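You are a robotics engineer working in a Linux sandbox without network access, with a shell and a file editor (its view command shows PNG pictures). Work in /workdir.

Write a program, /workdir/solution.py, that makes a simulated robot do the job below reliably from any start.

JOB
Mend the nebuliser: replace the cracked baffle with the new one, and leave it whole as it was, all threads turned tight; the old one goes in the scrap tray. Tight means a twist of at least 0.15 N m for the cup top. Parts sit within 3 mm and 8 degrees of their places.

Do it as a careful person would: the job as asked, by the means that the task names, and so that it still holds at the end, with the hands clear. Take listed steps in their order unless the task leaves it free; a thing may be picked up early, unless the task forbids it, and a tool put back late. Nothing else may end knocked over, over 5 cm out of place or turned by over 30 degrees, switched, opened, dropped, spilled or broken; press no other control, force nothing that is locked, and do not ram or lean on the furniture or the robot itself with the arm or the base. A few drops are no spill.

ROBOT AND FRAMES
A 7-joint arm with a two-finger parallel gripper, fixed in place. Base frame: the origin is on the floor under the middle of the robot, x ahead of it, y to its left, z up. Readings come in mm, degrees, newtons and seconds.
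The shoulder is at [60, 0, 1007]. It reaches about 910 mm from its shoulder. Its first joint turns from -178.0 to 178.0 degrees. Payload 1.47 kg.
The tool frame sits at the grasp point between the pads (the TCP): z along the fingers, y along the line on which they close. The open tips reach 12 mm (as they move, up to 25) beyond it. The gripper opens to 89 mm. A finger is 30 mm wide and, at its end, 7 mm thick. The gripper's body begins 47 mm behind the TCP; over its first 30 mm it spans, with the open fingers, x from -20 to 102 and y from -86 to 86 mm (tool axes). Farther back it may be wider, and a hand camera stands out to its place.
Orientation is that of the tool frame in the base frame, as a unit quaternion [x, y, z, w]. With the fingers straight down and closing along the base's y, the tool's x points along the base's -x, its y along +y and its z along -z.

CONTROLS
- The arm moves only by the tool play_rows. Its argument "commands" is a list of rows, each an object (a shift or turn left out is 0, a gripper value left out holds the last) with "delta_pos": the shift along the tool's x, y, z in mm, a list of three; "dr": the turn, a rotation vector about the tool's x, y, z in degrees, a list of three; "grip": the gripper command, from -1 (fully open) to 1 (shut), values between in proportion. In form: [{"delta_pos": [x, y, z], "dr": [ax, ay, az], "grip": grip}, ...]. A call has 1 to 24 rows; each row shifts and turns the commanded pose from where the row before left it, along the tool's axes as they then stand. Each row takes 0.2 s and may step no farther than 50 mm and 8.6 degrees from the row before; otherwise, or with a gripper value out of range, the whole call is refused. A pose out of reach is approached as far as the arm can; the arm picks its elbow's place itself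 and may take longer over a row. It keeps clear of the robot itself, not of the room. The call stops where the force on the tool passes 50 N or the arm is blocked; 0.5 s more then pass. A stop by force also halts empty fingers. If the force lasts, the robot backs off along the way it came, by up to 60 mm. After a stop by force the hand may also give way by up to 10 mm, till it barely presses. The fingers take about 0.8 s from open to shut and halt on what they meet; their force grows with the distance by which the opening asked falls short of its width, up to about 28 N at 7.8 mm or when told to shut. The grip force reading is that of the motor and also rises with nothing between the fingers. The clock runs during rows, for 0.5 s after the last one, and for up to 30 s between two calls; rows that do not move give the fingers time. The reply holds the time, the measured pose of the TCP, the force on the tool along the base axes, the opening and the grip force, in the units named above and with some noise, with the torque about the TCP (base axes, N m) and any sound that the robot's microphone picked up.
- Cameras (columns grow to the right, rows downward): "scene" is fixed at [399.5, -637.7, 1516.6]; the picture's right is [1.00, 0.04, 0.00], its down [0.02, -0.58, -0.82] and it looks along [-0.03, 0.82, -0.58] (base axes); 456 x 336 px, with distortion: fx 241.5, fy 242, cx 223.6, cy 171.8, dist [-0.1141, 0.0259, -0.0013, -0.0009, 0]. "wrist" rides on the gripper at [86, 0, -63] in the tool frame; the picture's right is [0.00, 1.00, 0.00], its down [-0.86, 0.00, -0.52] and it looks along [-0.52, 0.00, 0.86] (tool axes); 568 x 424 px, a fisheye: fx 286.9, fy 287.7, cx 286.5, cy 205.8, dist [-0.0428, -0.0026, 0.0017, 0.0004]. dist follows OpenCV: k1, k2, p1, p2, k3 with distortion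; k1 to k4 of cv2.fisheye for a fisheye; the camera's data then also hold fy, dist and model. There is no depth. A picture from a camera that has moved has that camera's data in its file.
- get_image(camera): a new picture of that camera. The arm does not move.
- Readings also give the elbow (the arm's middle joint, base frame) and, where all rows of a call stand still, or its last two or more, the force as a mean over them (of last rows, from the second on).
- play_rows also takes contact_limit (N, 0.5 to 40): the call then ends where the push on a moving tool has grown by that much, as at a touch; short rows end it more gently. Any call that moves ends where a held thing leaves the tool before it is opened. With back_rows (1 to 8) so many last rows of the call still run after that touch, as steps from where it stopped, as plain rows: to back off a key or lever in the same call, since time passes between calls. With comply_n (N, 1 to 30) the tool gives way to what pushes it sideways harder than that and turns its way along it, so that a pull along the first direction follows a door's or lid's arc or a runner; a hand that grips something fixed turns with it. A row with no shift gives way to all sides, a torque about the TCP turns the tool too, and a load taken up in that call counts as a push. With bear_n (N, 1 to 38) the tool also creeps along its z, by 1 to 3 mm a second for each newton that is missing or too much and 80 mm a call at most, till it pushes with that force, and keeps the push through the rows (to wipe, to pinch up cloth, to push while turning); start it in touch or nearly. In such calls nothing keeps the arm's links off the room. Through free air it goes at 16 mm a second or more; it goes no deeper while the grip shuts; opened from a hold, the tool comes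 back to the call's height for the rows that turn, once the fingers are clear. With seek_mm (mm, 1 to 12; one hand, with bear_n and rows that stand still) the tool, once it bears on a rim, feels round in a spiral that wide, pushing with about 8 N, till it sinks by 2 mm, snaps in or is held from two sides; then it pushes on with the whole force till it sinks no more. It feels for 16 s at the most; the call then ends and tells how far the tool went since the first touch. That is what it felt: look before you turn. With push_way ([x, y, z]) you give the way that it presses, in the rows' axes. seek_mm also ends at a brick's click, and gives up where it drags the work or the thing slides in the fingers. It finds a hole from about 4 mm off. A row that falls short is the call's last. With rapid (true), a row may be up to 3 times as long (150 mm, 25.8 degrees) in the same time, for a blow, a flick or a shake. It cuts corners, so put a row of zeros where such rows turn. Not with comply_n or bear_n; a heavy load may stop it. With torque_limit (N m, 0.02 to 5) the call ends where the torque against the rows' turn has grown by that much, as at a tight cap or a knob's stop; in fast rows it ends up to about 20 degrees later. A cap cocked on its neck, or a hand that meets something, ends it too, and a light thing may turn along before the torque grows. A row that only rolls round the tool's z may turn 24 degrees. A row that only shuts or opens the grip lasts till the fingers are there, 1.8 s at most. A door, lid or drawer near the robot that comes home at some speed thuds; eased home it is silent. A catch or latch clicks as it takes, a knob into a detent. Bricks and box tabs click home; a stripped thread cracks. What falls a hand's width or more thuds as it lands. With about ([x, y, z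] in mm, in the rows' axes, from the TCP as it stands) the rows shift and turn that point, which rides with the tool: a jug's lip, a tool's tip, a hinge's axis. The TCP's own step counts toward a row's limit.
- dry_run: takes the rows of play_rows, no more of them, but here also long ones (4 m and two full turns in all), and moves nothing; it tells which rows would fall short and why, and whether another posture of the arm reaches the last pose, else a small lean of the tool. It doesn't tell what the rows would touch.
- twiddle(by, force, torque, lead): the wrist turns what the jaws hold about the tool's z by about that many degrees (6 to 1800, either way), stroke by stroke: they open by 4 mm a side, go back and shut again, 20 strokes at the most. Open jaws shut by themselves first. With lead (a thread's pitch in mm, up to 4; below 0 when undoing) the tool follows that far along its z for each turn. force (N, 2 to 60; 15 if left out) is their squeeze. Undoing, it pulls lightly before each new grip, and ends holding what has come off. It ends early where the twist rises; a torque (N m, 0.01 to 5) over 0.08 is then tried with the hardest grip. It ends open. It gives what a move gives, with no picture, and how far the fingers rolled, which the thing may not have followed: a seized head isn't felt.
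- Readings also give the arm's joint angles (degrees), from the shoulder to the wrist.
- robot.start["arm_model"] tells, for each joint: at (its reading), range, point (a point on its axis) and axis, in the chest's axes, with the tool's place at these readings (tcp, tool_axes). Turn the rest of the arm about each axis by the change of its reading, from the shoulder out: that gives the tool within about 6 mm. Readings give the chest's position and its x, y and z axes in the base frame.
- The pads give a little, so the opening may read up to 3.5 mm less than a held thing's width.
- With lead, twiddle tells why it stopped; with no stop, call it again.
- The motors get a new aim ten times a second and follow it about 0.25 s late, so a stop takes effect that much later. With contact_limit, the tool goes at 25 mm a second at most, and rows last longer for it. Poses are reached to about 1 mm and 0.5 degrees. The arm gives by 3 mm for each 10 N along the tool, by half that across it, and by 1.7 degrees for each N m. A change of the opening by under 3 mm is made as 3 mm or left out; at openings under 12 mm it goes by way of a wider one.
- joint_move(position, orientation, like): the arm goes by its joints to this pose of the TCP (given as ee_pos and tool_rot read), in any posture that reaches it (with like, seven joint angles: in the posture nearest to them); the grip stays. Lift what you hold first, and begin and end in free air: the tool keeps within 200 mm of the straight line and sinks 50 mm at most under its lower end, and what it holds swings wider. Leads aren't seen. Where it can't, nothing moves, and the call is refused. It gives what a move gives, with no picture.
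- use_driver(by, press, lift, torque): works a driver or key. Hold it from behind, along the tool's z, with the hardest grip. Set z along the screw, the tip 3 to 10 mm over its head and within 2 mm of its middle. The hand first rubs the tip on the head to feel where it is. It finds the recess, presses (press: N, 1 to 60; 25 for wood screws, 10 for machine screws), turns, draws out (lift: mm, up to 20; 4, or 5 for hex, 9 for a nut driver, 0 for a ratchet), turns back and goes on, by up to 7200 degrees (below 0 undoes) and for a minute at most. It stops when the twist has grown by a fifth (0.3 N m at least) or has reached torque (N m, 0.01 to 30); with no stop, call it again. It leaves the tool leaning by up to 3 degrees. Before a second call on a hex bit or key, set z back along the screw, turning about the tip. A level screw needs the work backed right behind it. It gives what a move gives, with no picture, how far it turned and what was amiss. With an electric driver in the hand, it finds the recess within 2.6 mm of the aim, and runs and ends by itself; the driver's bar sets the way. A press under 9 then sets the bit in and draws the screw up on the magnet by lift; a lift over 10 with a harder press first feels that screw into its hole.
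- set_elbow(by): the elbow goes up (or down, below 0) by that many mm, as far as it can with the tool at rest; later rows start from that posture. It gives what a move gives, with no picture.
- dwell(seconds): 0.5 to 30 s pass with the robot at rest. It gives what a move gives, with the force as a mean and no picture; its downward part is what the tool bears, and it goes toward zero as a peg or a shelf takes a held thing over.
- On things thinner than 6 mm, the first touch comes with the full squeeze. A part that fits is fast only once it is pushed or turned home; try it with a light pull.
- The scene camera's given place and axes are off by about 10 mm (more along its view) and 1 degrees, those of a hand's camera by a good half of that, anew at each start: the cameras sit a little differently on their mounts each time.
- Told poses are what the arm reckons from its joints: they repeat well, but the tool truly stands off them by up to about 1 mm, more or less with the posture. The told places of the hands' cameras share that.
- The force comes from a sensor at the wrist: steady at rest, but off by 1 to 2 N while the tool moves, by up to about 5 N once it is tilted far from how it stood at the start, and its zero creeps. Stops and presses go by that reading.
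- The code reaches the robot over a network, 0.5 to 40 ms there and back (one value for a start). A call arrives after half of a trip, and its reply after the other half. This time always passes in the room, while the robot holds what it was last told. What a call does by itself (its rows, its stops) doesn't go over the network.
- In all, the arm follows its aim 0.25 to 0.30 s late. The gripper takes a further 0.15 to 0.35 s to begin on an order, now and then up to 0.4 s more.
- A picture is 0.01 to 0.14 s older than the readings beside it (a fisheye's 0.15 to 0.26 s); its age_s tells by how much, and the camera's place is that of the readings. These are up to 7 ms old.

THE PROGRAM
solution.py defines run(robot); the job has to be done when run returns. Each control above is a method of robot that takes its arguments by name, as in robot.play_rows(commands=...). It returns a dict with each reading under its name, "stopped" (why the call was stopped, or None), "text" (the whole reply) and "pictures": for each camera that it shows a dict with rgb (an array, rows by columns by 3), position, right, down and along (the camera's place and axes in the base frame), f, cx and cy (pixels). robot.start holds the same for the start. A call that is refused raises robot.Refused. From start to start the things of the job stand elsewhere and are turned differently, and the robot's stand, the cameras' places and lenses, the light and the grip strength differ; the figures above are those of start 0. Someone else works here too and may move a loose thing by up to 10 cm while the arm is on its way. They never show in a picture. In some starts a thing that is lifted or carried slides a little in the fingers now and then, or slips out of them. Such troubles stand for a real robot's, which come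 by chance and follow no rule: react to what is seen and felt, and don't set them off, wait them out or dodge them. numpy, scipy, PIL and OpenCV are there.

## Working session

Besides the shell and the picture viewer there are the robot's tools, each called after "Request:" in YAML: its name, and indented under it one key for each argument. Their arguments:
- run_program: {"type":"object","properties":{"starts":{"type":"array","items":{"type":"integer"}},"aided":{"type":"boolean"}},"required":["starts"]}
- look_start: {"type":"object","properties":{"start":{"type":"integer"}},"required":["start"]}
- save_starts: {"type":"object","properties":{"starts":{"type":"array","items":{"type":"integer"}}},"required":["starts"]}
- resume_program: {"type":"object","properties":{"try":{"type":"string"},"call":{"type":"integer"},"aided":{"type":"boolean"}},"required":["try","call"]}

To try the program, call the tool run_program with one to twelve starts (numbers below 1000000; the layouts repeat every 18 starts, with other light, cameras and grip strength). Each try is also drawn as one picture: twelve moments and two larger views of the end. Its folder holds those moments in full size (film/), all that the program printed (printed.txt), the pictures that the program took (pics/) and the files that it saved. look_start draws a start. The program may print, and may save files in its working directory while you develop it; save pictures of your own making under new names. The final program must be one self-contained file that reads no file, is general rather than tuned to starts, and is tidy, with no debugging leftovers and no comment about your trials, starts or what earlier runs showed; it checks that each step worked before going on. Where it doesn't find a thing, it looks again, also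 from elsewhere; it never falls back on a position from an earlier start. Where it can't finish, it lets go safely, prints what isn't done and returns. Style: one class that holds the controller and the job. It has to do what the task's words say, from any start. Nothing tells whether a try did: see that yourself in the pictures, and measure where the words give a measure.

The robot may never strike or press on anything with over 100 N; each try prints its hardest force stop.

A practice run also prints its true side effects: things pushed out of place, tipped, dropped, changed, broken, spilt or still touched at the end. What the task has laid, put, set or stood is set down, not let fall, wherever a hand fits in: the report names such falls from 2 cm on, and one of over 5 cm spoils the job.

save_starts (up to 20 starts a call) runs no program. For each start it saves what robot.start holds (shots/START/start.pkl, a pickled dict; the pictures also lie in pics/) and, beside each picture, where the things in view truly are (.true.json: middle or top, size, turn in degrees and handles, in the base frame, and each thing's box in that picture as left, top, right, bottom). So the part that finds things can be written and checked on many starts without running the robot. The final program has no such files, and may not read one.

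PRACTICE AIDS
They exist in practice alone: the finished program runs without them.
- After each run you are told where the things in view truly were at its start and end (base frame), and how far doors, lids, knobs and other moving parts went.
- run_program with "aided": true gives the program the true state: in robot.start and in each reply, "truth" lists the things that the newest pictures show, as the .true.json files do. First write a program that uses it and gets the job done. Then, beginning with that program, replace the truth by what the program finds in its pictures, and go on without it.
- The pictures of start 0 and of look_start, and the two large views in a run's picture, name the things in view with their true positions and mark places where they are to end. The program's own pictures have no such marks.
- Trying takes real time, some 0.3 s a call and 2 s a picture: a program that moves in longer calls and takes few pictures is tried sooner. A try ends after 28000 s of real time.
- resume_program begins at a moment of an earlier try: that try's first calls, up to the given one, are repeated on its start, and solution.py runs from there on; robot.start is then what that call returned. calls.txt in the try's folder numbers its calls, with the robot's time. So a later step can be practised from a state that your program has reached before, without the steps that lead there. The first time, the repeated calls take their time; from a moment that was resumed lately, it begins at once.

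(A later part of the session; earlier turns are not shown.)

```bash
cd /workdir && wc -l vis.py ctl.py tail.py && cat vis.py
```

```text
  297 vis.py
  788 ctl.py
   78 tail.py
 1163 total
"""Mends the nebuliser: takes it apart, scraps the cracked baffle and builds it up again with the new one.

Things are found in the hand camera's pictures, first by colour and then by fitting their outlines.
Lengths are in mm, angles in degrees. A part's frame stands in the middle of its foot, z along its axis.
"""
from contextlib import suppress
from types import SimpleNamespace as Record

import cv2
import numpy as np
from scipy import ndimage
from scipy.spatial import ConvexHull
from scipy.spatial.transform import Rotation

UP = np.array([0.0, 0.0, 1.0])
FLAT = np.array([1.0, 1.0, 0.0])
SHOULDER = np.array([60.0, 0.0, 1007.0])
TIPS = 25           # how far the shut fingers reach beyond the TCP
CRUISE = 210        # height over the bench at which the TCP travels
STROKE = 280        # how far the wrist rolls between two grips
PITCH = 3           # of the cup's thread
FREE_RUN = 660      # the cup top runs loose for more than this before it seats
TIGHT = 0.35        # N m


# Geometry

def turn(vector):
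    return Rotation.from_rotvec(vector, degrees=True).as_matrix()


def way(heading):
    return turn(UP * heading)[:, 0]


def bearing(vector):
    return np.degrees(np.arctan2(vector[1], vector[0]))


def wrap(angle):
    return (angle + 180) % 360 - 180


def length(vectors):
    return np.linalg.norm(vectors, axis=-1)


def unit(vectors):
    return vectors / length(vectors)[..., None]


def hand(heading, lean=0):
    """Tool axes: fingers down, the camera's side towards heading, the tips swung that way by lean."""
    return turn(UP * heading) @ turn([0, -lean, 0]) @ np.diag([1.0, -1.0, -1.0])


def outward(point):
    """The heading from the shoulder to a point; the wrist can roll about 150 degrees either way from it."""
    return bearing(point - SHOULDER)


def in_reach(point, heading, lean):
    fingers = hand(heading, lean)[:, 2]
    to_wrist = point - 247 * fingers - SHOULDER
    return length(to_wrist - 76 * unit(to_wrist - fingers * (to_wrist @ fingers))) < 630


def grid(middle, half, cell):
    """A level square of points round middle."""
    ticks = np.arange(-half, half + cell / 2, cell)
    return middle + np.stack(np.meshgrid(ticks, ticks, [0.0], indexing='ij'), -1)[:, :, 0]


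def turned(*profile):
    """Points on a convex solid of revolution, given as (radius, height) pairs."""
    rings = [profile[-1]]
    for low, high in zip(profile, profile[1:]):
        rings.extend(np.linspace(low, high, int(np.ceil((high[1] - low[1]) / 2)), endpoint=False))
    angles = np.radians(np.arange(0, 360, 6))
    return np.array([(r * np.cos(a), r * np.sin(a), z) for r, z in rings for a in angles])


# The things of the job

def shape(colour, *pieces, covers=(), hidden_below=-1, **facts):
    """A thing made of convex pieces. covers are pieces of other things that hide some of it."""
    return Record(colour=colour, pieces=list(pieces), covers=list(covers), hidden_below=hidden_below, **facts)


# Hue, its tolerance and saturation.
COLOURS = dict(teal=(179, 22, 0.75), orange=(17, 13, 0.66), yellow=(43, 17, 0.55), blue=(221, 24, 0.52),
               red=(0, 12, 0.75))
# seat: height of the fitted part's foot over the bench. hold: height of the TCP over that foot.
# entry: height at which the foot meets what it goes on or into. rest: its tilt when it lies on its side.
BAFFLE = turned((7.3, 3), (7.3, 40)), turned((11.8, 0), (11.8, 3))
SPOUT = turned((8.6, 8), (10, 37)) * [0.57, 1, 1] @ turn([0, 74.6, 0]).T + 24.2 * UP
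MOUTHPIECE = shape('white', turned((13.5, 0), (13.5, 32), (9.5, 33.4)), SPOUT,
                   name='mouthpiece', seat=139, entry=151, hold=29, rest=91)
CUP_TOP = shape('teal', turned((22.4, 0), (22.4, 34)), turned((9.5, 34), (9.5, 46)),
                name='cup top', seat=105, entry=114, hold=28, rest=90)
GUARD = shape('orange', turned((11.4, 0), (11.4, 37)), name='spray guard', seat=95, entry=132, hold=47, rest=90)
OLD_BAFFLE = shape('yellow', *BAFFLE, name='cracked baffle', seat=92, entry=114, hold=50, rest=97)
NEW_BAFFLE = shape('blue', *BAFFLE, name='new baffle', seat=92, entry=114, hold=50, rest=97)
DOME = 172.6        # height of the fitted mouthpiece's top over the bench
SPOUT_HOLE = shape('dark', turned((7.5, 0)) * [0.52, 1, 1] @ turn([0, 75, 0]).T + [36.1, 0, 34.1])
# The nebuliser's frame lies on the bench under the cup, x towards its front.
CASE = Record(middle=np.array([0, -36]), half=np.array([65, 90]), height=70)
BUTTON_PLACE = np.array([27, -89, CASE.height])
BUTTON = shape('dark', turned((13.2, 0)))
OPEN_CUP = shape('dark', turned((15.2, CUP_TOP.entry)))
CLOSED_CUP = shape('teal', CUP_TOP.pieces[0] + CUP_TOP.seat * UP,
                   covers=[piece + MOUTHPIECE.seat * UP for piece in MOUTHPIECE.pieces])
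TRAY_FLOOR = 4
# How far a fit may shift a thing along its axes and turn it about them.
SLIDING = (30, 30, 0, 0, 0, 0)
FLOATING = (30, 30, 30, 0, 0, 0)


def cloud(part, axes):
    """The part's points, turned by axes, from its foot."""
    return np.vstack(part.pieces) @ axes.T


def resting_poses(part, middle):
    """The ways in which a part can stand or lie on a level surface with its middle over this point."""
    spouted = part is MOUTHPIECE
    lying = [turn([0, part.rest, 0]) @ turn(UP * roll) for roll in ((-85, 85) if spouted else (0,))]
    all_axes = [turn(UP * heading) @ axes for heading in range(0, 360, 12) for axes in lying + [np.eye(3)] * spouted]
    return [(middle - cloud(part, axes).mean(0) * FLAT - cloud(part, axes).min(0) * UP, axes)
            for axes in all_axes + [np.eye(3)]]


def upright(pose):
    return pose.axes[2, 2] > 0.7


# Pictures

def make_view(picture, grey, mount):
    """A hand camera's picture with colours relative to the bench's grey."""
    view = Record(rgb=cv2.GaussianBlur((picture['rgb'] / grey).astype(np.float32), (0, 0), 0.7), tints={},
                  told_eye=np.array(picture['position'], float),
                  told_axes=np.column_stack([picture['right'], picture['down'], picture['along']]),
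                  focal=np.array([picture['f'], picture['fy']]), centre=np.array([picture['cx'], picture['cy']]),
                  lens=np.poly1d([*picture['dist'][::-1], 1]))
    return remount(view, mount)


def remount(view, mount):
    """Corrects the camera's told place by mount: a shift and a turn in the camera's own axes."""
    view.eye = view.told_eye + view.told_axes @ mount[:3]
    view.axes = view.told_axes @ turn(mount[3:])
    return view


def project(view, points):
    ray = (points - view.eye) @ view.axes
    aside = length(ray[..., :2]) + 1e-9
    angle = np.minimum(np.arctan2(aside, ray[..., 2]), 1.5)
    return view.centre + view.focal * ray[..., :2] * (angle * view.lens(angle ** 2) / aside)[..., None]


def sample(view, image, points):
    """What image shows at a table of points (rows by columns by 3) of the base frame."""
    return cv2.remap(image, project(view, points).astype(np.float32), None, cv2.INTER_LINEAR)


def roughness(rgb):
    return cv2.morphologyEx(rgb, cv2.MORPH_GRADIENT, np.ones((3, 3))).max(-1) / (rgb.mean(-1) + 0.01)


def tint(view, colour):
    """How strongly each pixel has this colour, about 0 to 1. White tells from the bench only by its edges."""
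    if colour not in view.tints:
        r, g, b = cv2.split(view.rgb)
        x, y = r - (g + b) / 2, (g - b) * 0.866
        chroma = np.hypot(x, y) * 1.5 / (view.rgb.max(-1) + 0.5)
        if colour == 'white':
            pale = ndimage.binary_erosion((chroma < 0.15) & (g > 0.45), iterations=3)
            view.tints[colour] = cv2.blur(np.float32(pale & (roughness(view.rgb) > 0.09)), (7, 7)) * 2
        else:
            hue, tolerance, saturation = COLOURS[colour]
            off = wrap(np.degrees(np.arctan2(y, x)) - hue) / tolerance
            view.tints[colour] = chroma / saturation * np.clip(1 - off ** 4, 0, 1)
    return view.tints[colour]


def shows(views, colour, points):
    """Where all the views show this colour at a table of points."""
    return np.all([sample(view, tint(view, colour), points) > 0.3 for view in views], 0)


def patches(views, colour, points, size):
    """The patches of a colour on a grid, best first; share tells how much of a square of this size they fill."""
    cells = round(size / length(points[1, 0] - points[0, 0]))
    share = ndimage.gaussian_filter(ndimage.uniform_filter(shows(views, colour, points) * 1.0, cells), cells / 5)
    peaks = (share > 0.12) & (share == ndimage.maximum_filter(share, 2 * cells))
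    return sorted((Record(place=place, share=value) for place, value in zip(points[peaks], share[peaks])),
                  key=lambda patch: -patch.share)


def bare(view, points):
    """Where a grid of points is evenly of the bench's grey."""
    rgb = cv2.GaussianBlur(sample(view, view.rgb, points), (0, 0), 0.7)
    light = rgb.mean(-1)
    even = (roughness(rgb) < 0.075) & (np.ptp(rgb, axis=-1) < 0.1 * light) & (light > 0.45) & (light < 1.45)
    return ndimage.binary_opening(ndimage.median_filter(even, 3), iterations=3)


def outline(view, thing, place, axes):
    """The points of a thing that lie on its outline in this view, and their outward normals."""
    clouds = [place + piece @ axes.T for piece in thing.pieces + thing.covers]
    ahead = unit(clouds[0].mean(0) - view.eye)
    side = unit(np.cross(view.axes[:, 1], ahead))
    frame = np.column_stack([side, np.cross(ahead, side), ahead])
    rays = [(points - view.eye) @ frame for points in clouds]
    hulls = [ConvexHull(ray[:, :2] / ray[:, 2:]).equations for ray in rays]
    points, normals = [], []
    for i in range(len(thing.pieces)):
        gaps = rays[i] @ hulls[i].T
        keep = (gaps.max(1) > -0.025) & (thing.pieces[i][:, 2] > thing.hidden_below)
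        for hull in hulls[:i] + hulls[i + 1:]:
            keep[keep] = (rays[i][keep] @ hull.T).max(1) > 0.8
        points.append(clouds[i][keep])
        normals.append(unit(hulls[i][gaps[keep].argmax(1)]) @ frame.T)
    return np.concatenate(points), np.concatenate(normals)


def contrast(view, colour, inner, outer):
    """How much pairs of points look like the inside and the outside of an edge; over 1 is a clear one."""
    inside, outside = sample(view, view.rgb, inner), sample(view, view.rgb, outer)
    if colour in COLOURS:
        drop = sample(view, tint(view, colour), inner) - sample(view, tint(view, colour), outer)
        return np.sqrt(np.maximum(drop, 0) * length(outside - inside)) / 0.1
    step = (outside - inside) / (inside + outside + 0.5)
    return step.mean(-1) / 0.04 if colour == 'dark' else length(step) / 0.03


def search(views, thing, poses, half):
    """Of the poses, each shifted level by up to half, the one whose outline shows best."""
    shifts = grid(np.zeros(3), half, 1.5).reshape(-1, 1, 3)
    found = []
    for place, axes in poses:
        score = 0
        for view in views:
            points, normals = (values[::2] for values in outline(view, thing, place, axes))
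            edge = contrast(view, thing.colour, points - normals + shifts, points + normals + shifts)
            score = score + (edge / (abs(edge) + 2)).mean(1)
        found.append((score.max(), place + shifts[score.argmax(), 0], axes))
    return max(found, key=lambda item: item[0])[1:]


def edges(view, colour, points, normals, reach):
    """How far along each normal the picture's edge lies, and how clear it is (0 to 1)."""
    steps = np.arange(-reach, reach + 0.1, 0.2)
    half = max(0.5, 1.1 * length(points[0] - view.eye) / view.focal[0])
    inner, outer = (points[:, None] + normals[:, None] * (steps + side)[:, None] for side in (-half, half))
    edge = contrast(view, colour, inner, outer)
    best = (edge * (1 - 0.4 * (steps / reach) ** 2)).argmax(1)
    peak = edge[np.arange(len(best)), best]
    crest = np.maximum(edge - 0.7 * peak[:, None], 1e-9) * (abs(steps - steps[best, None]) < 2 * half)
    return crest @ steps / crest.sum(1), np.clip(peak - 0.5, 0, 1)


def fit(views, thing, place, axes, slack, reach=3, mount=None):
    """Moves a thing's outline onto the edges in the views.

    slack tells how far it may be off along and about its own axes. Given a mount, the camera's is
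    fitted too. The result's match is the share of the outline that was found.
    """
    spread = np.r_[slack, np.zeros(6) if mount is None else (5, 5, 8, 0.6, 0.6, 0.6)] + 1e-4
    total = np.zeros(12)
    for span in (reach, max(2, reach / 2), 2, 1.5, 2):
        rows, found = [], []
        for view in views:
            points, normals = outline(view, thing, place, axes)
            rows.append(np.hstack([normals @ axes, np.radians(np.cross(points - place, normals)) @ axes,
                                   -normals @ view.axes, np.radians(np.cross(normals, points - view.eye)) @ view.axes]))
            found.append(edges(view, thing.colour, points, normals, span))
        rows, (offsets, weights) = np.vstack(rows), np.hstack(found)
        step = np.zeros(12)
        for share in (1, 0.5, 0.3, 0.2, 0.2):
            trust = weights / (1 + ((offsets - rows @ step) / (share * span)) ** 2)
            step = np.linalg.solve(rows.T * trust @ rows + np.diag(spread ** -2.0),
                                   rows.T @ (trust * offsets) - total / spread ** 2)
        total += step
        place, axes = place + axes @ step[:3], axes @ turn(step[3:6])
        if mount is not None:
            mount = mount + step[6:]
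            views = [remount(view, mount) for view in views]
    return Record(place=place, axes=axes, mount=mount, match=np.mean(weights * (abs(offsets - rows @ step) < 0.8)))


def recognise(views, thing, poses, half, slack):
    return fit(views, thing, *search(views, thing, poses, half), slack)
```

```bash
cd /workdir && sed -n 1,420p ctl.py
```

```text
class Mender:
    """The arm's controller and the job. A step that doesn't work out raises RuntimeError and is tried again."""

    def __init__(self, robot):
        self.robot = robot
        self.reading = robot.start
        self.mount = np.zeros(6)    # how the hand camera sits off its told place
        self.grey = 120.0           # the bench's colour in the pictures
        self.cup = None             # the point of the bench under the cup's axis
        self.front = 180.0          # the heading of the nebuliser's front
        self.spout = 0.0            # the spout's heading from that front, as it was found
        self.tray = None            # the middle of the scrap tray's floor
        self.bench = None           # a grid of points on the bench
        self.room = None            # how far the bench is bare round each of them
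        self.poses = {}             # where each part was last known to be
        self.held = None            # the part in the fingers
        self.grip = None            # its pose in the tool's frame
        self.idle_force = np.zeros(3)

    # The arm

    @property
    def tcp(self):
        return np.array(self.reading['ee_pos'])

    @property
    def axes(self):
        return Rotation.from_quat(self.reading['tool_rot']).as_matrix()

    @property
    def heading(self):
        return outward(self.tcp) + wrap(bearing(self.axes[:, 1]) + 90 - outward(self.tcp))

    @property
    def lean(self):
        return np.degrees(np.arctan2(self.axes[2, 0], -self.axes[2, 2]))

    @property
    def back(self):
        """The tool's heading that has the camera behind the cup and the spout between the fingers."""
        return wrap(self.front + self.spout + 180)

    @property
    def held_pose(self):
        return Record(place=self.tcp + self.axes @ self.grip.place, axes=self.axes @ self.grip.axes)

    def play(self, rows, **options):
        """Runs the rows and tells whether they ran to their end."""
        for first in range(0, len(rows), 24):
            self.reading = self.robot.play_rows(commands=rows[first:first + 24], **options)
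            if self.held and self.reading['width'] < self.grip.width - 6:
                raise RuntimeError(f'the {self.forget_held().name} left the fingers')
            if self.reading['stopped']:
                return False
        return True

    def rows_through(self, stations, step):
        """Rows that lead through stations, each a point, a heading and a lean."""
        point, axes, angles = self.tcp, self.axes, np.array([self.heading, self.lean])
        rows = []
        for goal, *goal_angles in stations:
            askew = Rotation.from_matrix(hand(*angles).T @ axes).as_rotvec(degrees=True)
            count = int(max(length(goal - point) / step, (length(goal_angles - angles) + length(askew)) / 8.4)) + 1
            shift, swing = (goal - point) / count, (goal_angles - angles) / count
            for left in reversed(range(count)):
                point, angles = point + shift, angles + swing
                new_axes = hand(*angles) @ turn(askew * left / count)
                rows.append(dict(delta_pos=(shift @ axes).tolist(),
                                 dr=Rotation.from_matrix(axes.T @ new_axes).as_rotvec(degrees=True).tolist()))
                axes = new_axes
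        return rows

    def move(self, *stations, step=35):
        """Goes through free air and comes to rest."""
        if not self.play(self.rows_through(stations, step) + [{}] * 2):
            self.play([{}] * 3)
            raise RuntimeError('the arm was stopped on its way')

    def shift(self, by, step=12):
        self.move((self.tcp + by, self.heading, self.lean), step=step)

    def above(self, point, heading, lean):
        """The station over a point at cruising height, drawn in as far as the arm's reach asks."""
        point = point * FLAT + max(point[2], self.cup[2] + CRUISE) * UP
        nearer = (point - way(outward(point)) * by for by in range(0, 300, 10))
        return next((near for near in nearer if in_reach(near, heading, lean)), point), heading, lean

    def travel(self, point, heading, lean=0):
        """Goes to a station, over the top of the things on the bench unless it is close by."""
        if length((point - self.tcp) * FLAT) < 40 and abs(heading - self.heading) + abs(lean - self.lean) < 20:
            self.move((point, heading, lean))
        else:
            self.move(self.above(self.tcp, self.heading, self.lean), self.above(point, heading, lean),
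                      (point, heading, lean))

    def settle(self, point, offset=np.zeros(3)):
        """Works off the joints' stiction till a point of the tool's frame is right over the given one."""
        for _ in range(3):
            error = point - self.tcp - self.axes @ offset
            if length(error * [1, 1, 0.3]) < 0.4:
                return
            self.play([dict(delta_pos=np.clip(0.75 * error @ self.axes, -9, 9).tolist())])

    def feel(self, by, force=2.5, step=2):
        """Shifts the tool gently and tells whether it met something."""
        count = min(24, int(length(by) / step) + 1)
        return not self.play([dict(delta_pos=(by @ self.axes / count).tolist())] * count, contact_limit=force)

    def roll(self, angle, **options):
        """Turns the tool clockwise, as seen from above, following the cup's thread."""
        count = int(abs(angle) / 14) + 1
        row = dict(dr=[0, 0, angle / count], delta_pos=[0, 0, angle / count * PITCH / 360])
        return self.play([row] * count, **options)

    def forget_held(self):
        part, self.held = self.held, None
        self.poses[part.name] = self.held_pose
        return part

    def set_jaws(self, width):
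        if self.held:
            self.forget_held()
        self.play([dict(grip=float(np.clip(1 - width / 44.5, -1, 1)))])

    def width_of(self, part):
        """The part's width between the jaws, above its foot."""
        points = np.vstack(part.pieces)
        return np.ptp(points[points[:, 2] > 10] @ self.poses[part.name].axes.T @ self.axes[:, 1])

    def take_hold(self, part):
        self.idle_force = np.array(self.reading['ft_force'])
        self.set_jaws(0)
        if abs(self.reading['width'] - self.width_of(part)) > 5:
            self.set_jaws(self.width_of(part) + 24)
            raise RuntimeError(f'the fingers missed the {part.name}')
        pose = self.poses[part.name]
        place, axes = (pose.place - self.tcp) @ self.axes, self.axes.T @ pose.axes
        across = cloud(part, axes)[:, 1]
        place[1] = -(across.min() + across.max()) / 2
        self.held, self.grip = part, Record(place=place, axes=axes, width=self.reading['width'])

    def let_go(self):
        self.set_jaws(self.reading['width'] + 20)
        self.shift(-55 * self.axes[:, 2])

    def lean_for(self, point):
        """The least outward lean with which the tool gets over a point."""
        high = point * FLAT + (self.cup[2] + 150) * UP
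        return next((lean for lean in (0, *range(8, 40, 4)) if in_reach(high, outward(point), lean)), 40)

    # Looking

    def picture(self):
        return self.robot.get_image(camera='wrist')['pictures']['wrist']

    def look(self):
        return make_view(self.picture(), self.grey, self.mount)

    def look_from(self, point, heading, lean=0):
        self.travel(point, heading, lean)
        return self.look()

    def look_at_front(self):
        return self.look_from(self.cup - 125 * way(self.back) + 245 * UP, self.back, 40)

    def overview(self, x):
        """Two pictures of the bench from high up, side by side."""
        pictures = []
        for y in (-120, 120):
            self.move((self.tcp * FLAT + max(self.tcp[2], 1050) * UP, self.heading, self.lean),
                      (np.array([x, y, 1150.0]), 0, 28))
            pictures.append(self.picture())
        return pictures

    def views_of(self, pictures):
        return [make_view(picture, self.grey, self.mount) for picture in pictures]

    def survey(self):
        """Finds the nebuliser, the new baffle, the scrap tray and the bare parts of the bench."""
        for x in (380, 480, 300):
            pictures = self.overview(x)
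            self.grey = np.median(pictures[0]['rgb'])
            if self.sight_cup(self.views_of(pictures)) and self.calibrate(pictures):
                break
        else:
            raise RuntimeError('the nebuliser is not to be seen')
        for part in (MOUTHPIECE, CUP_TOP, GUARD, OLD_BAFFLE):
            self.poses[part.name] = self.seat_of(part)
        self.map_bench(self.views_of(pictures))
        for x in (480, 300, 380):
            if self.sight_trays(self.views_of(pictures)):
                return
            pictures = self.overview(x)
        raise RuntimeError('the new baffle or the scrap tray is not to be seen')

    def sight_cup(self, views):
        """Finds the cup roughly: its top is the largest teal thing on which two views agree."""
        found = [patch for z in range(700, 960, 8)
                 for patch in patches(views, 'teal', grid(np.array([600, 0, z]), 400, 5), 45)]
        if not found:
            return False
        place = max(found, key=lambda patch: patch.share).place - (CUP_TOP.seat + 17) * UP
        cup = fit(views, CLOSED_CUP, place, turn(UP * self.front), FLOATING, reach=12)
        self.cup = cup.place
        return cup.match > 0.3 and self.find_nebuliser(CLOSED_CUP)

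    def find_nebuliser(self, marker):
        """Looks down on the nebuliser's last known place for its cup and for the button that tells its front."""
        for aside in (0, 50, -50):
            heading = outward(self.cup) + aside
            views = [self.look_from(self.cup - 70 * way(heading) + 290 * UP, heading, 20)]
            poses = [(place, turn(UP * self.front)) for place in grid(self.cup, 120, 30).reshape(-1, 3)]
            cup = recognise(views, marker, poses, 15, SLIDING)
            poses = [(cup.place + turn(UP * front) @ BUTTON_PLACE, np.eye(3)) for front in range(0, 360, 6)]
            button = recognise(views, BUTTON, poses, 9, SLIDING)
            if min(cup.match, button.match) > 0.4:
                self.cup, self.front = cup.place, bearing(button.place - cup.place) - bearing(BUTTON_PLACE)
                return True
        return False

    def calibrate(self, pictures):
        """Finds the bench's grey and height, and how the camera sits, from views all round the cup and a touch."""
        points = grid(self.cup, 220, 6)
        beside = abs(self.gap_to_case(points) - 50) < 25
        self.grey = self.grey * np.median([sample(view, view.rgb, points)[beside]
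                                           for view in self.views_of(pictures)], (0, 1))
        out = outward(self.cup)
        views = [self.look(), self.look_at_front(), self.look_from(self.cup + 240 * UP, out + 120),
                 self.look_from(self.cup + 240 * UP + 60 * way(out + 110), out + 10),
                 self.look_from(self.cup + 240 * UP, out - 110)]
        if not self.fit_mount(views, FLOATING):
            return False
        self.set_jaws(0)
        self.travel(self.cup + (DOME + TIPS + 14) * UP + 3 * way(self.back), self.back)
        if not self.feel(-26 * UP, step=1.1):
            self.set_jaws(89)
            return False
        self.cup[2] = self.tcp[2] - TIPS - DOME
        self.shift(12 * UP)
        self.set_jaws(89)
        views += [self.look(), self.look_from(self.cup + 168 * UP, self.back)]
        self.shift(45 * UP)
        if not self.fit_mount(views, SLIDING):
            return False
        self.follow_button(views[:2])
        self.spout = self.spout_heading(views[1])
        return True

    def fit_mount(self, views, slack):
        mount = np.zeros(6)
        cup = Record(place=self.cup)
        for reach in (14, 4):
            views = [remount(view, mount) for view in views]
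            cup = fit(views, CLOSED_CUP, cup.place, turn(UP * self.front), slack, reach, mount)
            mount = cup.mount
        if cup.match > 0.75:
            self.cup, self.mount = cup.place, mount
        return cup.match > 0.75

    def follow_button(self, views):
        button = recognise(views, BUTTON, [(self.cup + turn(UP * self.front) @ BUTTON_PLACE, np.eye(3))], 18, SLIDING)
        if button.match > 0.7:
            self.front = bearing(button.place - self.cup) - bearing(BUTTON_PLACE)

    def spout_heading(self, view):
        """Where the spout points, counted from the nebuliser's front."""
        poses = [(self.cup + (MOUTHPIECE.seat + rise) * UP, turn(UP * (self.front + aside)))
                 for aside in range(-36, 37, 3) for rise in (0, 3, 6)]
        hole = recognise([view], SPOUT_HOLE, poses, 0, (1, 0, 4, 0, 0, 10))
        if hole.match < 0.6:
            raise RuntimeError('the spout is not to be seen from the front')
        return wrap(bearing(hole.axes[:, 0]) - self.front)

    def map_bench(self, views):
        self.bench = grid(self.cup, 660, 3)
        labels, _ = ndimage.label(np.any([bare(view, self.bench) for view in views], 0))
        beside = labels[(self.gap_to_case(self.bench) < 60) & (labels > 0)]
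        self.room = 3 * ndimage.distance_transform_edt(np.isin(labels, beside))

    def sight_trays(self, views):
        baffles = patches(views, 'blue', self.bench + 22 * UP, 18)
        trays = patches(views, 'red', self.bench + 15 * UP, 120)
        if not baffles or not trays or min(baffles[0].share, trays[0].share) < 0.45:
            return False
        self.poses[NEW_BAFFLE.name] = Record(place=baffles[0].place + (TRAY_FLOOR - 22) * UP, axes=np.eye(3))
        self.tray = trays[0].place + (TRAY_FLOOR - 15) * UP
        return True

    def seat_of(self, part):
        return Record(place=self.cup + part.seat * UP, axes=turn(UP * (self.front + self.spout)))

    def on_cup(self, part):
        return self.poses[part.name].place[2] > self.cup[2] + part.seat - 4 and upright(self.poses[part.name])

    def visible(self, part):
        """The part's shape without what the cup hides of it."""
        hidden = CUP_TOP.entry - part.seat if self.on_cup(part) and part is not CUP_TOP else -1
        return shape(part.colour, *part.pieces, hidden_below=hidden)

    def spot(self, part):
        """Looks for a part near its last known pose; tells how far off it is, or None."""
        pose = self.poses[part.name]
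        turns = (0,) if upright(pose) and part is not MOUTHPIECE else range(-24, 25, 6)
        found = recognise([self.look()], self.visible(part), [(pose.place, turn(UP * by) @ pose.axes) for by in turns],
                          18, (30, 30, 0, 0, 0, 10) if upright(pose) else self.lying_slack(pose))
        if found.match < 0.55:
            return None
        self.poses[part.name] = found
        return length(found.place - pose.place)

    @staticmethod
    def lying_slack(pose):
        vertical = abs(pose.axes[2]) > 0.7
        return np.r_[30 * ~vertical, 10 * vertical]

    def seek(self, part):
        """Searches for a part that isn't where it was: first round that place, then all over the bench."""
        last = self.poses[part.name].place * FLAT + self.cup * UP
        self.set_jaws(89)
        for aside, x in ((0, None), (0, 380), (70, None), (0, 500), (-70, None)):
            heading = outward(last) + aside
            middle = last - 110 * way(heading) + 270 * UP
            views = self.views_of(self.overview(x)) if x else [
                self.look_from(*self.above(middle + side * way(heading + 90), heading, 25)) for side in (-60, 60)]
            for guess in self.guesses(part, views)[:2]:
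                if self.examine(part, guess):
                    return
        raise RuntimeError(f'the {part.name} is not to be found')

    def guesses(self, part, views):
        """Points on the bench, the case or the cup where the part may rest, likeliest first."""
        found = []
        for level, half in ((0, 660), (CASE.height, 150), (part.seat, 120)):
            middles = [patch.place - 18 * UP
                       for patch in patches(views, part.colour, grid(self.cup + (level + 18) * UP, half, 3), 24)]
            middles = [middle for middle in middles if self.can_rest_at(middle)]
            for middle in middles[:10 if part is MOUTHPIECE else 3]:
                found.append((recognise(views, part, resting_poses(part, middle), 12, (9, 9, 9, 0, 0, 0)).match, middle))
        return [middle for match, middle in sorted(found, key=lambda item: -item[0]) if match > 0.35]

    def can_rest_at(self, point):
        if point[2] > self.cup[2] + TRAY_FLOOR:
            return self.gap_to_case(point) < 60
        return length(self.bench[self.room > 0] - point).min() < 70 and in_reach(point + 90 * UP, outward(point), 40)

    def examine(self, part, middle):
        """Looks at a point from two sides to tell whether, and how, the part rests there."""
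        lean = max(15, self.lean_for(middle))
        views = []
        for heading in outward(middle) + np.array([-40, 40]):
            point = middle - 120 * hand(heading, lean)[:, 2] - 25 * way(heading)
            near_case = min(self.gap_to_case(point), self.gap_to_case(middle)) < 70
            views.append(self.look_from(*(self.above(point, heading, lean) if near_case else (point, heading, lean))))
        poses = resting_poses(part, middle) + resting_poses(part, middle + TRAY_FLOOR * UP)
        place, axes = search(views, part, poses, 18)
        found = fit(views, part, place, axes, self.lying_slack(Record(axes=axes)))
        if found.match > 0.6:
            self.poses[part.name] = found
        return found.match > 0.6

    def follow_grip(self, view):
        """Measures how the held part now sits in the fingers."""
        part, pose = self.held, self.held_pose
        if not upright(pose):
            return
        pad = np.array([(x, self.grip.width / 2 + y, z) for x in (-15, 15) for y in (-1.5, 9) for z in (-25, 25)])
        thing = shape(part.colour, *part.pieces,
                      covers=[(pad * [1, side, 1] - self.grip.place) @ self.grip.axes for side in (-1, 1)])
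        slack = (0.15, 0.15, 5, 1, 1, 8)
        found = fit([view], thing, pose.place, pose.axes, slack)
        if found.match < 0.8:
            pivot = self.tcp + 15 * self.axes[:, 2]
            turns = [turn(self.axes[:, 1] * tip + UP * twist) for tip in (-12, -6, 0, 6, 12)
                     for twist in ((-8, 0, 8) if part is MOUTHPIECE else (0,))]
            poses = [(pivot + by @ (pose.place - pivot) - drop * UP, by @ pose.axes)
                     for by in turns for drop in range(-2, 17, 2)]
            slid = recognise([view], thing, poses, 0, slack)
            found = slid if slid.match > found.match + 0.1 else found
        if found.match > 0.45:
            self.grip.place, self.grip.axes = (found.place - self.tcp) @ self.axes, self.axes.T @ found.axes

    # Room on the bench

    def gap_to_case(self, points):
        local = ((points - self.cup) @ turn(UP * self.front))[..., :2]
        return length(np.maximum(abs(local - CASE.middle) - CASE.half, 0))

    def gap(self, points, part):
        """How much room the nebuliser, the scrap tray and the other parts leave for a hand at these points."""
        gaps = [length((points - pose.place) * FLAT) - 28 for name, pose in self.poses.items() if name != part.name]
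        return np.min(gaps + [self.gap_to_case(points) - 30, length((points - self.tray) * FLAT) - 80], 0)

    def free_spot(self, suits):
        """The roomiest spot of the bench, and a heading there; suits rates each such pair in mm of room."""
        points, room = self.bench[::4, ::4], self.room[::4, ::4]
        room = np.minimum(room, self.gap(points, self.held))
        radius = length((points - SHOULDER) * FLAT)
        usable = (room > 35) & (radius > 300) & (radius < 660)
        choices = [(min(free, 70, suits(point, outward(point) + aside)) - 0.02 * length(point - self.cup)
                    - 0.1 * max(0, far - 560) - 0.1 * abs(aside), point, outward(point) + aside)
                   for point, free, far in zip(points[usable], room[usable], radius[usable])
                   for aside in (0, -30, 30, -60, 60, -90, 90)]
        if not choices:
            raise RuntimeError('there is no free spot on the bench')
        return max(choices, key=lambda choice: choice[0])[1:]

    def room_for_hand(self, part, point, heading):
        return 45 + self.gap(point + np.array([[0, 45, 0], [0, -45, 0], [40, 0, 0]]) @ hand(heading).T, part).min()

    def room_to_raise(self, part, point, heading):
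        """The room for the slanted grip on a lying part whose top end points to heading."""
        if abs(wrap(heading - outward(point))) > 115 or not in_reach(point + 90 * UP + 65 * way(heading), heading, -33):
            return -100
        return self.gap(point + np.outer([50, 110], way(heading)), part).min()

    # Picking up and setting down

    def grip_station(self, part):
        """Where and how the tool takes the part as it now rests."""
        pose = self.poses[part.name]
```

```bash
cd /workdir && sed -n 420,790p ctl.py
```

```text
        pose = self.poses[part.name]
        out, lean = outward(pose.place), self.lean_for(pose.place)
        if not upright(pose):
            return self.lying_grip_station(part, pose)
        if part is MOUTHPIECE:
            aside = wrap(bearing(pose.axes[:, 0]) + 180 - out)
            heading = out + (aside if abs(aside) < 135 else wrap(aside + 180))
        elif self.on_cup(part):
            heading = out - STROKE / 2 if part is CUP_TOP else self.back
        else:
            heading = max(out + np.arange(-90, 91, 15) * (0.3 if lean else 1),
                          key=lambda h: min(60, self.room_for_hand(part, pose.place, h)) - 0.1 * abs(h - out))
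        lean = 0 if self.on_cup(part) else lean
        return pose.place + (part.hold - 15 + lean / 4) * UP - 15 * hand(heading, lean)[:, 2], heading, lean

    def lying_grip_station(self, part, pose):
        """Slanted from the top end, so that the part can be stood up; where that won't do, from above."""
        points = pose.place + cloud(part, pose.axes)
        heading = bearing(pose.axes[:, 2])
        out = outward(pose.place)
        across = (points - pose.place) @ way(heading + 90)
        foot = pose.place * FLAT + points.min(0) * UP + way(heading + 90) * (across.min() + across.max()) / 2
        if part is not OLD_BAFFLE and self.room_to_raise(part, foot, heading) > 25:
            return foot + 30 * way(heading) + 32 * UP, out + wrap(heading - out), -33
        return foot + 25 * way(heading) + 28 * UP, out + wrap(2 * (heading - out)) / 2, 0

    def pick(self, part):
        """Finds the part, takes it once it is seen to be at rest, frees it and lifts it."""
        for _ in range(6):
            point, heading, lean = self.grip_station(part)
            fingers = hand(heading, lean)[:, 2]
            self.travel(point - 65 * fingers, heading, lean)
            self.set_jaws(self.width_of(part) + 26)
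            if self.spot(part) is None:
                self.seek(part)
                continue
            point, heading, lean = self.grip_station(part)
            self.travel(point - 42 * hand(heading, lean)[:, 2], heading, lean)
            before = self.poses[part.name].place
            moved = self.spot(part)
            if moved is not None and moved < 2:
                break
        else:
            raise RuntimeError(f'the {part.name} does not stay where it is')
        point = point + self.poses[part.name].place - before
        if self.feel(point - self.tcp, force=6, step=4) and length(point - self.tcp) > 4:
            raise RuntimeError(f'something is in the way of the hand at the {part.name}')
        self.settle(point)
        self.take_hold(part)
        if self.on_cup(part):
            self.free_from_cup(part)
        self.shift(45 * UP, step=7)

    def set_down(self, point, heading, lean):
        """Sets the held part down with its middle over a point; tells whether it came to rest at that level."""
        def station(height):
            points = (self.grip.place + cloud(self.held, self.grip.axes)) @ hand(heading, lean).T
            return point - points.mean(0) * FLAT + (height - points[:, 2].min()) * UP, heading, lean

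        self.travel(*station(55))
        self.follow_grip(self.look())
        touched = self.feel(station(12)[0] - self.tcp, force=4, step=5) or self.feel(-22 * UP)
        if not touched or abs(self.tcp[2] - station(0)[0][2]) > 6:
            self.shift(45 * UP)
            return False
        part, pose = self.held, self.held_pose
        self.let_go()
        if upright(pose):
            self.poses[part.name] = Record(place=pose.place * FLAT + point * UP, axes=turn(UP * bearing(pose.axes[:, 0])))
        return True

    def park(self):
        """Stands the held part on the bench; one that is held lying is laid so that it can be stood up next."""
        part = self.held
        lean = np.degrees(np.arctan2(self.grip.axes[0, 2], -self.grip.axes[2, 2]))
        for _ in range(4):
            if abs(lean) > 72:
                point, heading = self.free_spot(lambda at, h: self.room_to_raise(part, at, h + 180 * (lean < 0)))
            elif lean > 25:
                point, heading = self.free_spot(lambda at, h: self.gap(at - np.outer(range(60, 301, 40), way(h)), part).min()
                                                - abs(h - outward(at)) - max(0, 520 - length((at - SHOULDER) * FLAT)))
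            elif part is MOUTHPIECE and self.grip.axes[0, 0] > 0:
                point, heading = self.free_spot(lambda at, h: abs(h - outward(at)) - 20)
            else:
                point, heading = self.free_spot(lambda at, h: self.room_for_hand(part, at, h))
            if self.set_down(point, heading, lean if abs(lean) <= 72 else 0):
                if self.spot(part) is None:
                    raise RuntimeError(f'the {part.name} is not where it was set down')
                return
            self.room = np.minimum(self.room, length(self.bench - point))
        raise RuntimeError(f'the {part.name} could not be set down')

    def held_straight(self):
        return (abs(self.grip.place[2] - self.held.hold - 1) < 5 and abs(self.grip.place[0]) < 4
                and self.grip.axes[2, 2] < -np.cos(np.radians(3.5))
                and (self.held is not MOUTHPIECE or self.grip.axes[0, 0] < -0.95))

    def fetch(self, part):
        """Ends with the part straight in the fingers, setting it down and taking it anew as often as that needs."""
        for _ in range(4):
            if not self.held:
                self.pick(part)
            if self.held_straight():
                return
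            self.park()
        raise RuntimeError(f'the {part.name} does not sit straight in the fingers')

    # Taking apart

    def free_from_cup(self, part):
        if part is MOUTHPIECE:
            self.ease_off()
        elif part is CUP_TOP:
            self.unscrew()
        elif part is GUARD:
            self.slip_off_baffle()

    def ease_off(self):
        """Twists the mouthpiece to and fro under a pull too light to lift the nebuliser."""
        twist = [dict(dr=[0, 0, 5 * sign]) for sign in (1, 1, -1, -1, -1, -1, 1, 1)]
        for count in range(24):
            force = self.reading['ft_force'] - self.idle_force
            by = 0.15 * force * FLAT + np.clip(0.45 * (7 + count // 8 + force[2]), 0, 3) * UP
            self.play([dict(delta_pos=(by @ self.axes).tolist())] + twist)
            free = self.reading['ft_force'][2] > self.idle_force[2] - 2
            if free and self.held_pose.place[2] > self.cup[2] + MOUTHPIECE.entry:
                return
        raise RuntimeError('the mouthpiece does not come off')

    def regrip(self, heading):
        """Lets go of the cup top, rolls back to a heading and takes it again."""
        self.set_jaws(60)
        angle = self.heading - heading
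        count = int(abs(angle) / 22) + 1
        self.play([dict(dr=[0, 0, angle / count])] * count)
        self.take_hold(CUP_TOP)

    def unscrew(self):
        for _ in range(6):
            self.roll(-4)
            self.roll(4 - STROKE)
            height = self.tcp[2]
            self.feel(6 * UP, force=4, step=1)
            if self.tcp[2] > height + 3.5:
                return
            self.regrip(outward(self.tcp) - STROKE / 2)
        raise RuntimeError('the cup top does not come off')

    def slip_off_baffle(self):
        """Raises the guard a little and makes sure that the baffle doesn't come along in it."""
        for _ in range(6):
            self.shift(15 * UP, step=3)
            view, opening = self.look(), grid(self.held_pose.place + 37 * UP, 3, 1)
            if max(sample(view, tint(view, baffle.colour), opening).mean() for baffle in (OLD_BAFFLE, NEW_BAFFLE)) < 0.45:
                return
            self.feel(-19 * UP)
            self.set_jaws(40)
            self.move((self.tcp, self.heading + 15, 0))
            self.take_hold(GUARD)
        raise RuntimeError('the baffle sticks in the spray guard')

    def take_off(self, part):
        if not self.held:
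            self.pick(part)
        self.park()

    def find_tray(self):
        """Looks down on the scrap tray till it is seen at rest."""
        for _ in range(6):
            out = outward(self.tray)
            view = self.look_from(*self.above(self.tray - 110 * way(out) + 220 * UP, out, 15))
            trays = patches([view], 'red', grid(self.tray + 15 * UP, 210, 3), 120)
            if not trays or trays[0].share < 0.4:
                trays = patches(self.views_of(self.overview(420)), 'red', self.bench + (TRAY_FLOOR + 15) * UP, 120)
            if trays:
                before, self.tray = self.tray, trays[0].place - 15 * UP
                if length(self.tray - before) < 10:
                    return
        raise RuntimeError('the scrap tray is not to be found')

    def scrap(self, part):
        if not self.held:
            self.pick(part)
        self.find_tray()
        out = outward(self.tray)
        point = self.tray - way(out) * min(15, self.lean_for(self.tray))
        if not self.set_down(point, out, self.lean_for(point)):
            raise RuntimeError('the floor of the scrap tray was not felt')
        if self.spot(part) is None:
            self.seek(part)
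        self.find_tray()
        if length((self.poses[part.name].place - self.tray) * FLAT) > 50:
            raise RuntimeError('the cracked baffle is not in the scrap tray')

    # Putting together

    def aim_at_cup(self, heading):
        """Looks at the cup and at the held part in one picture."""
        marker = CLOSED_CUP if self.held is MOUTHPIECE else OPEN_CUP
        height = max(195, self.held.entry + self.held.hold + 35)
        for _ in range(5):
            view = self.look_from(self.cup + height * UP - 35 * way(heading), heading)
            found = recognise([view], marker, [(self.cup, turn(UP * self.front))], 15, SLIDING)
            if found.match < 0.55:
                self.find_nebuliser(marker)
                continue
            before, self.cup = self.cup, found.place
            if length(self.cup - before) < 3:
                self.follow_button([view])
                self.follow_grip(view)
                return
        raise RuntimeError('the cup is not to be found')

    def tap(self, aside, depth):
        """Lowers the held part beside the cup's axis till it touches; tells the height of its foot."""
        start = self.cup + aside + (self.held.entry + 4) * UP
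        lift = max(0, start[2] - self.held_pose.place[2]) * UP
        self.play(self.rows_through([(self.tcp + lift, self.heading, 0),
                                     (start - hand(self.heading) @ self.grip.place, self.heading, 0)], 7))
        self.settle(start, self.grip.place)
        self.feel((self.cup[2] + depth - self.held_pose.place[2]) * UP, step=1.5)
        return self.held_pose.place[2] - self.cup[2]

    def insert(self, heading):
        """Taps round the cup's axis till the held part goes in; tells the height of the rim that it passed."""
        part = self.held
        self.aim_at_cup(heading)
        if not self.held_straight():
            raise RuntimeError(f'the {part.name} has slid in the fingers')
        if part is MOUTHPIECE:
            heading = self.heading + wrap(self.front + self.spout - bearing(self.held_pose.axes[:, 0]))
        over = self.cup - hand(heading) @ self.grip.place
        self.move((over * FLAT + self.tcp * UP, heading, 0), (over + (max(part.entry, GUARD.entry) + 8) * UP, heading, 0), step=15)
        if part.entry < GUARD.entry:
            self.feel((self.cup[2] + part.entry + 4 - self.held_pose.place[2]) * UP, step=4)
        shallow = part in (CUP_TOP, MOUTHPIECE)
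        rim = self.tap(3.2 * way(heading + 90), part.seat) if shallow else part.entry
        rings = [(0, 1), (1.2, 6), (2.3, 11)]
        for aside in (radius * way(heading + 360 * i / count) for radius, count in rings for i in range(count)):
            if self.tap(aside, part.seat - 4) < (rim - 1.3 if shallow else part.seat + 6):
                return rim
        self.shift(45 * UP, step=7)
        self.park()
        raise RuntimeError(f'the {part.name} does not go in')

    def screw_tight(self):
        """Runs the cup top down in long strokes and tightens it in small steps, feeling the twist."""
        out, idle = outward(self.tcp), self.reading['ft_torque'][2]
        self.play([dict(delta_pos=[0, 0, 1.5])])
        total = 0
        for _ in range(160):
            twist = self.reading['ft_torque'][2] - idle
            if twist > TIGHT:
                return
            if twist > 0.2 and total < 360 or total > FREE_RUN + 480:
                break
            if self.heading < out - STROKE / 2 + 8:
                self.regrip(out + STROKE / 2)
            before = self.heading
            if total < FREE_RUN - 5 and twist < 0.1:
                self.roll(min(FREE_RUN - total, before - out + STROKE / 2), torque_limit=0.13)
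            else:
                self.roll(6 if twist < 0.1 else 2 if twist < 0.22 else 0.8)
            total += before - self.heading
        raise RuntimeError('the thread of the cup top does not take')

    def push_on(self, rim):
        """Works the mouthpiece on till it holds, sets its spout right and presses it home with shut fingers."""
        twist = [dict(dr=[0, 0, 1.5 * sign]) for sign in (1, 1, -1, -1, -1, -1, 1, 1)]
        for force in (10, 12, 14, 16):
            self.play([{}] * 4 + twist, bear_n=force, comply_n=2)
            if self.held_pose.place[2] < self.cup[2] + rim - 6:
                break
        else:
            self.ease_off()
            self.shift(45 * UP)
            self.park()
            raise RuntimeError('the mouthpiece does not go on')
        self.let_go()
        for _ in range(4):
            error = self.spout_heading(self.look_at_front()) - self.spout
            if abs(error) < 3.5:
                break
            self.poses[MOUTHPIECE.name].axes = turn(UP * (self.front + self.spout + error))
            point, heading, _ = self.grip_station(MOUTHPIECE)
            self.travel(point + 45 * UP, heading)
            self.feel(point - self.tcp, force=6, step=4)
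            self.take_hold(MOUTHPIECE)
            self.play([dict(dr=[0, 0, error / 6])] * 6)
            self.let_go()
        self.travel(self.cup + (DOME + TIPS + 14) * UP + 3 * way(self.back), self.back)
        self.set_jaws(0)
        self.feel(-18 * UP, step=1.1)
        for force in (16, 20, 24, 28, 33, 38):
            self.play([{}] * 7, bear_n=force, comply_n=2)
            if 'snap' in self.reading['text'] or self.tcp[2] < self.cup[2] + DOME + TIPS + 0.7:
                break
        self.shift(25 * UP)
        self.set_jaws(89)

    def check_seated(self, part):
        views = [self.look_from(self.cup + (CRUISE + 5) * UP, self.back + aside) for aside in (40, -40)]
        seat = self.seat_of(part)
        poses = [(seat.place + rise * UP, seat.axes) for rise in range(0, 24, 2)]
        found = recognise(views, self.visible(part), poses, 6, (9, 9, 9, 0, 0, 9))
        if found.match > 0.5:
            self.poses[part.name] = found
        if found.match < 0.5 or found.place[2] > seat.place[2] + 2.5:
            raise RuntimeError(f'the {part.name} is not home')

    def put_on(self, part):
        self.fetch(part)
        rim = self.insert(outward(self.cup) + STROKE / 2 if part is CUP_TOP else self.back)
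        if part is MOUTHPIECE:
            self.push_on(rim)
        else:
            if part is CUP_TOP:
                self.screw_tight()
            self.let_go()
        self.check_seated(part)
        if part is MOUTHPIECE and abs(self.spout_heading(self.look_at_front()) - self.spout) > 6:
            raise RuntimeError('the spout points askew')

    # The job

    def back_off(self):
        """Gets the hand clear after a mishap. What is on the cup is left there."""
        if self.held:
            foot = self.held_pose.place - self.cup
            if length(foot * FLAT) < 6 and foot[2] < self.held.entry - 1:
                self.set_jaws(self.reading['width'] + 20)
        if self.cup is not None and self.tcp[2] < self.cup[2] + CRUISE:
            self.feel(-50 * self.axes[:, 2], force=8, step=5)

    def attempt(self, step, *parts, tries=5):
        for _ in range(tries):
            try:
                step(*parts)
                return True
            except (RuntimeError, self.robot.Refused) as trouble:
                print(f'Trouble: {trouble}.')
            with suppress(RuntimeError, self.robot.Refused):
                self.back_off()
        return False

    def withdraw(self):
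        if self.held:
            self.park()
        if self.cup is not None:
            self.travel(self.cup - 120 * way(outward(self.cup)) + 320 * UP, outward(self.cup))

    def get_ready(self):
        """Takes a posture that leaves the wrist room to roll both ways."""
        self.reading = self.robot.joint_move(position=[535, 0, 1127], orientation=[1, 0, 0, 0],
                                             like=[0, 0, 0, 90, 0, 90, 0])

    def mend(self):
        steps = [('get the arm ready', self.get_ready), ('find the things', self.survey)]
        steps += [(f'take off the {part.name}', self.take_off, part) for part in (MOUTHPIECE, CUP_TOP, GUARD)]
        steps += [('scrap the cracked baffle', self.scrap, OLD_BAFFLE)]
        steps += [(f'fit the {part.name}', self.put_on, part) for part in (NEW_BAFFLE, GUARD, CUP_TOP, MOUTHPIECE)]
        while steps and self.attempt(*steps[0][1:]):
            steps.pop(0)
        self.attempt(self.withdraw, tries=2)
        print('Not done: ' + '; '.join(step[0] for step in steps) + '.' if steps else 'The nebuliser is mended.')


def run(robot):
    Mender(robot).mend()
```

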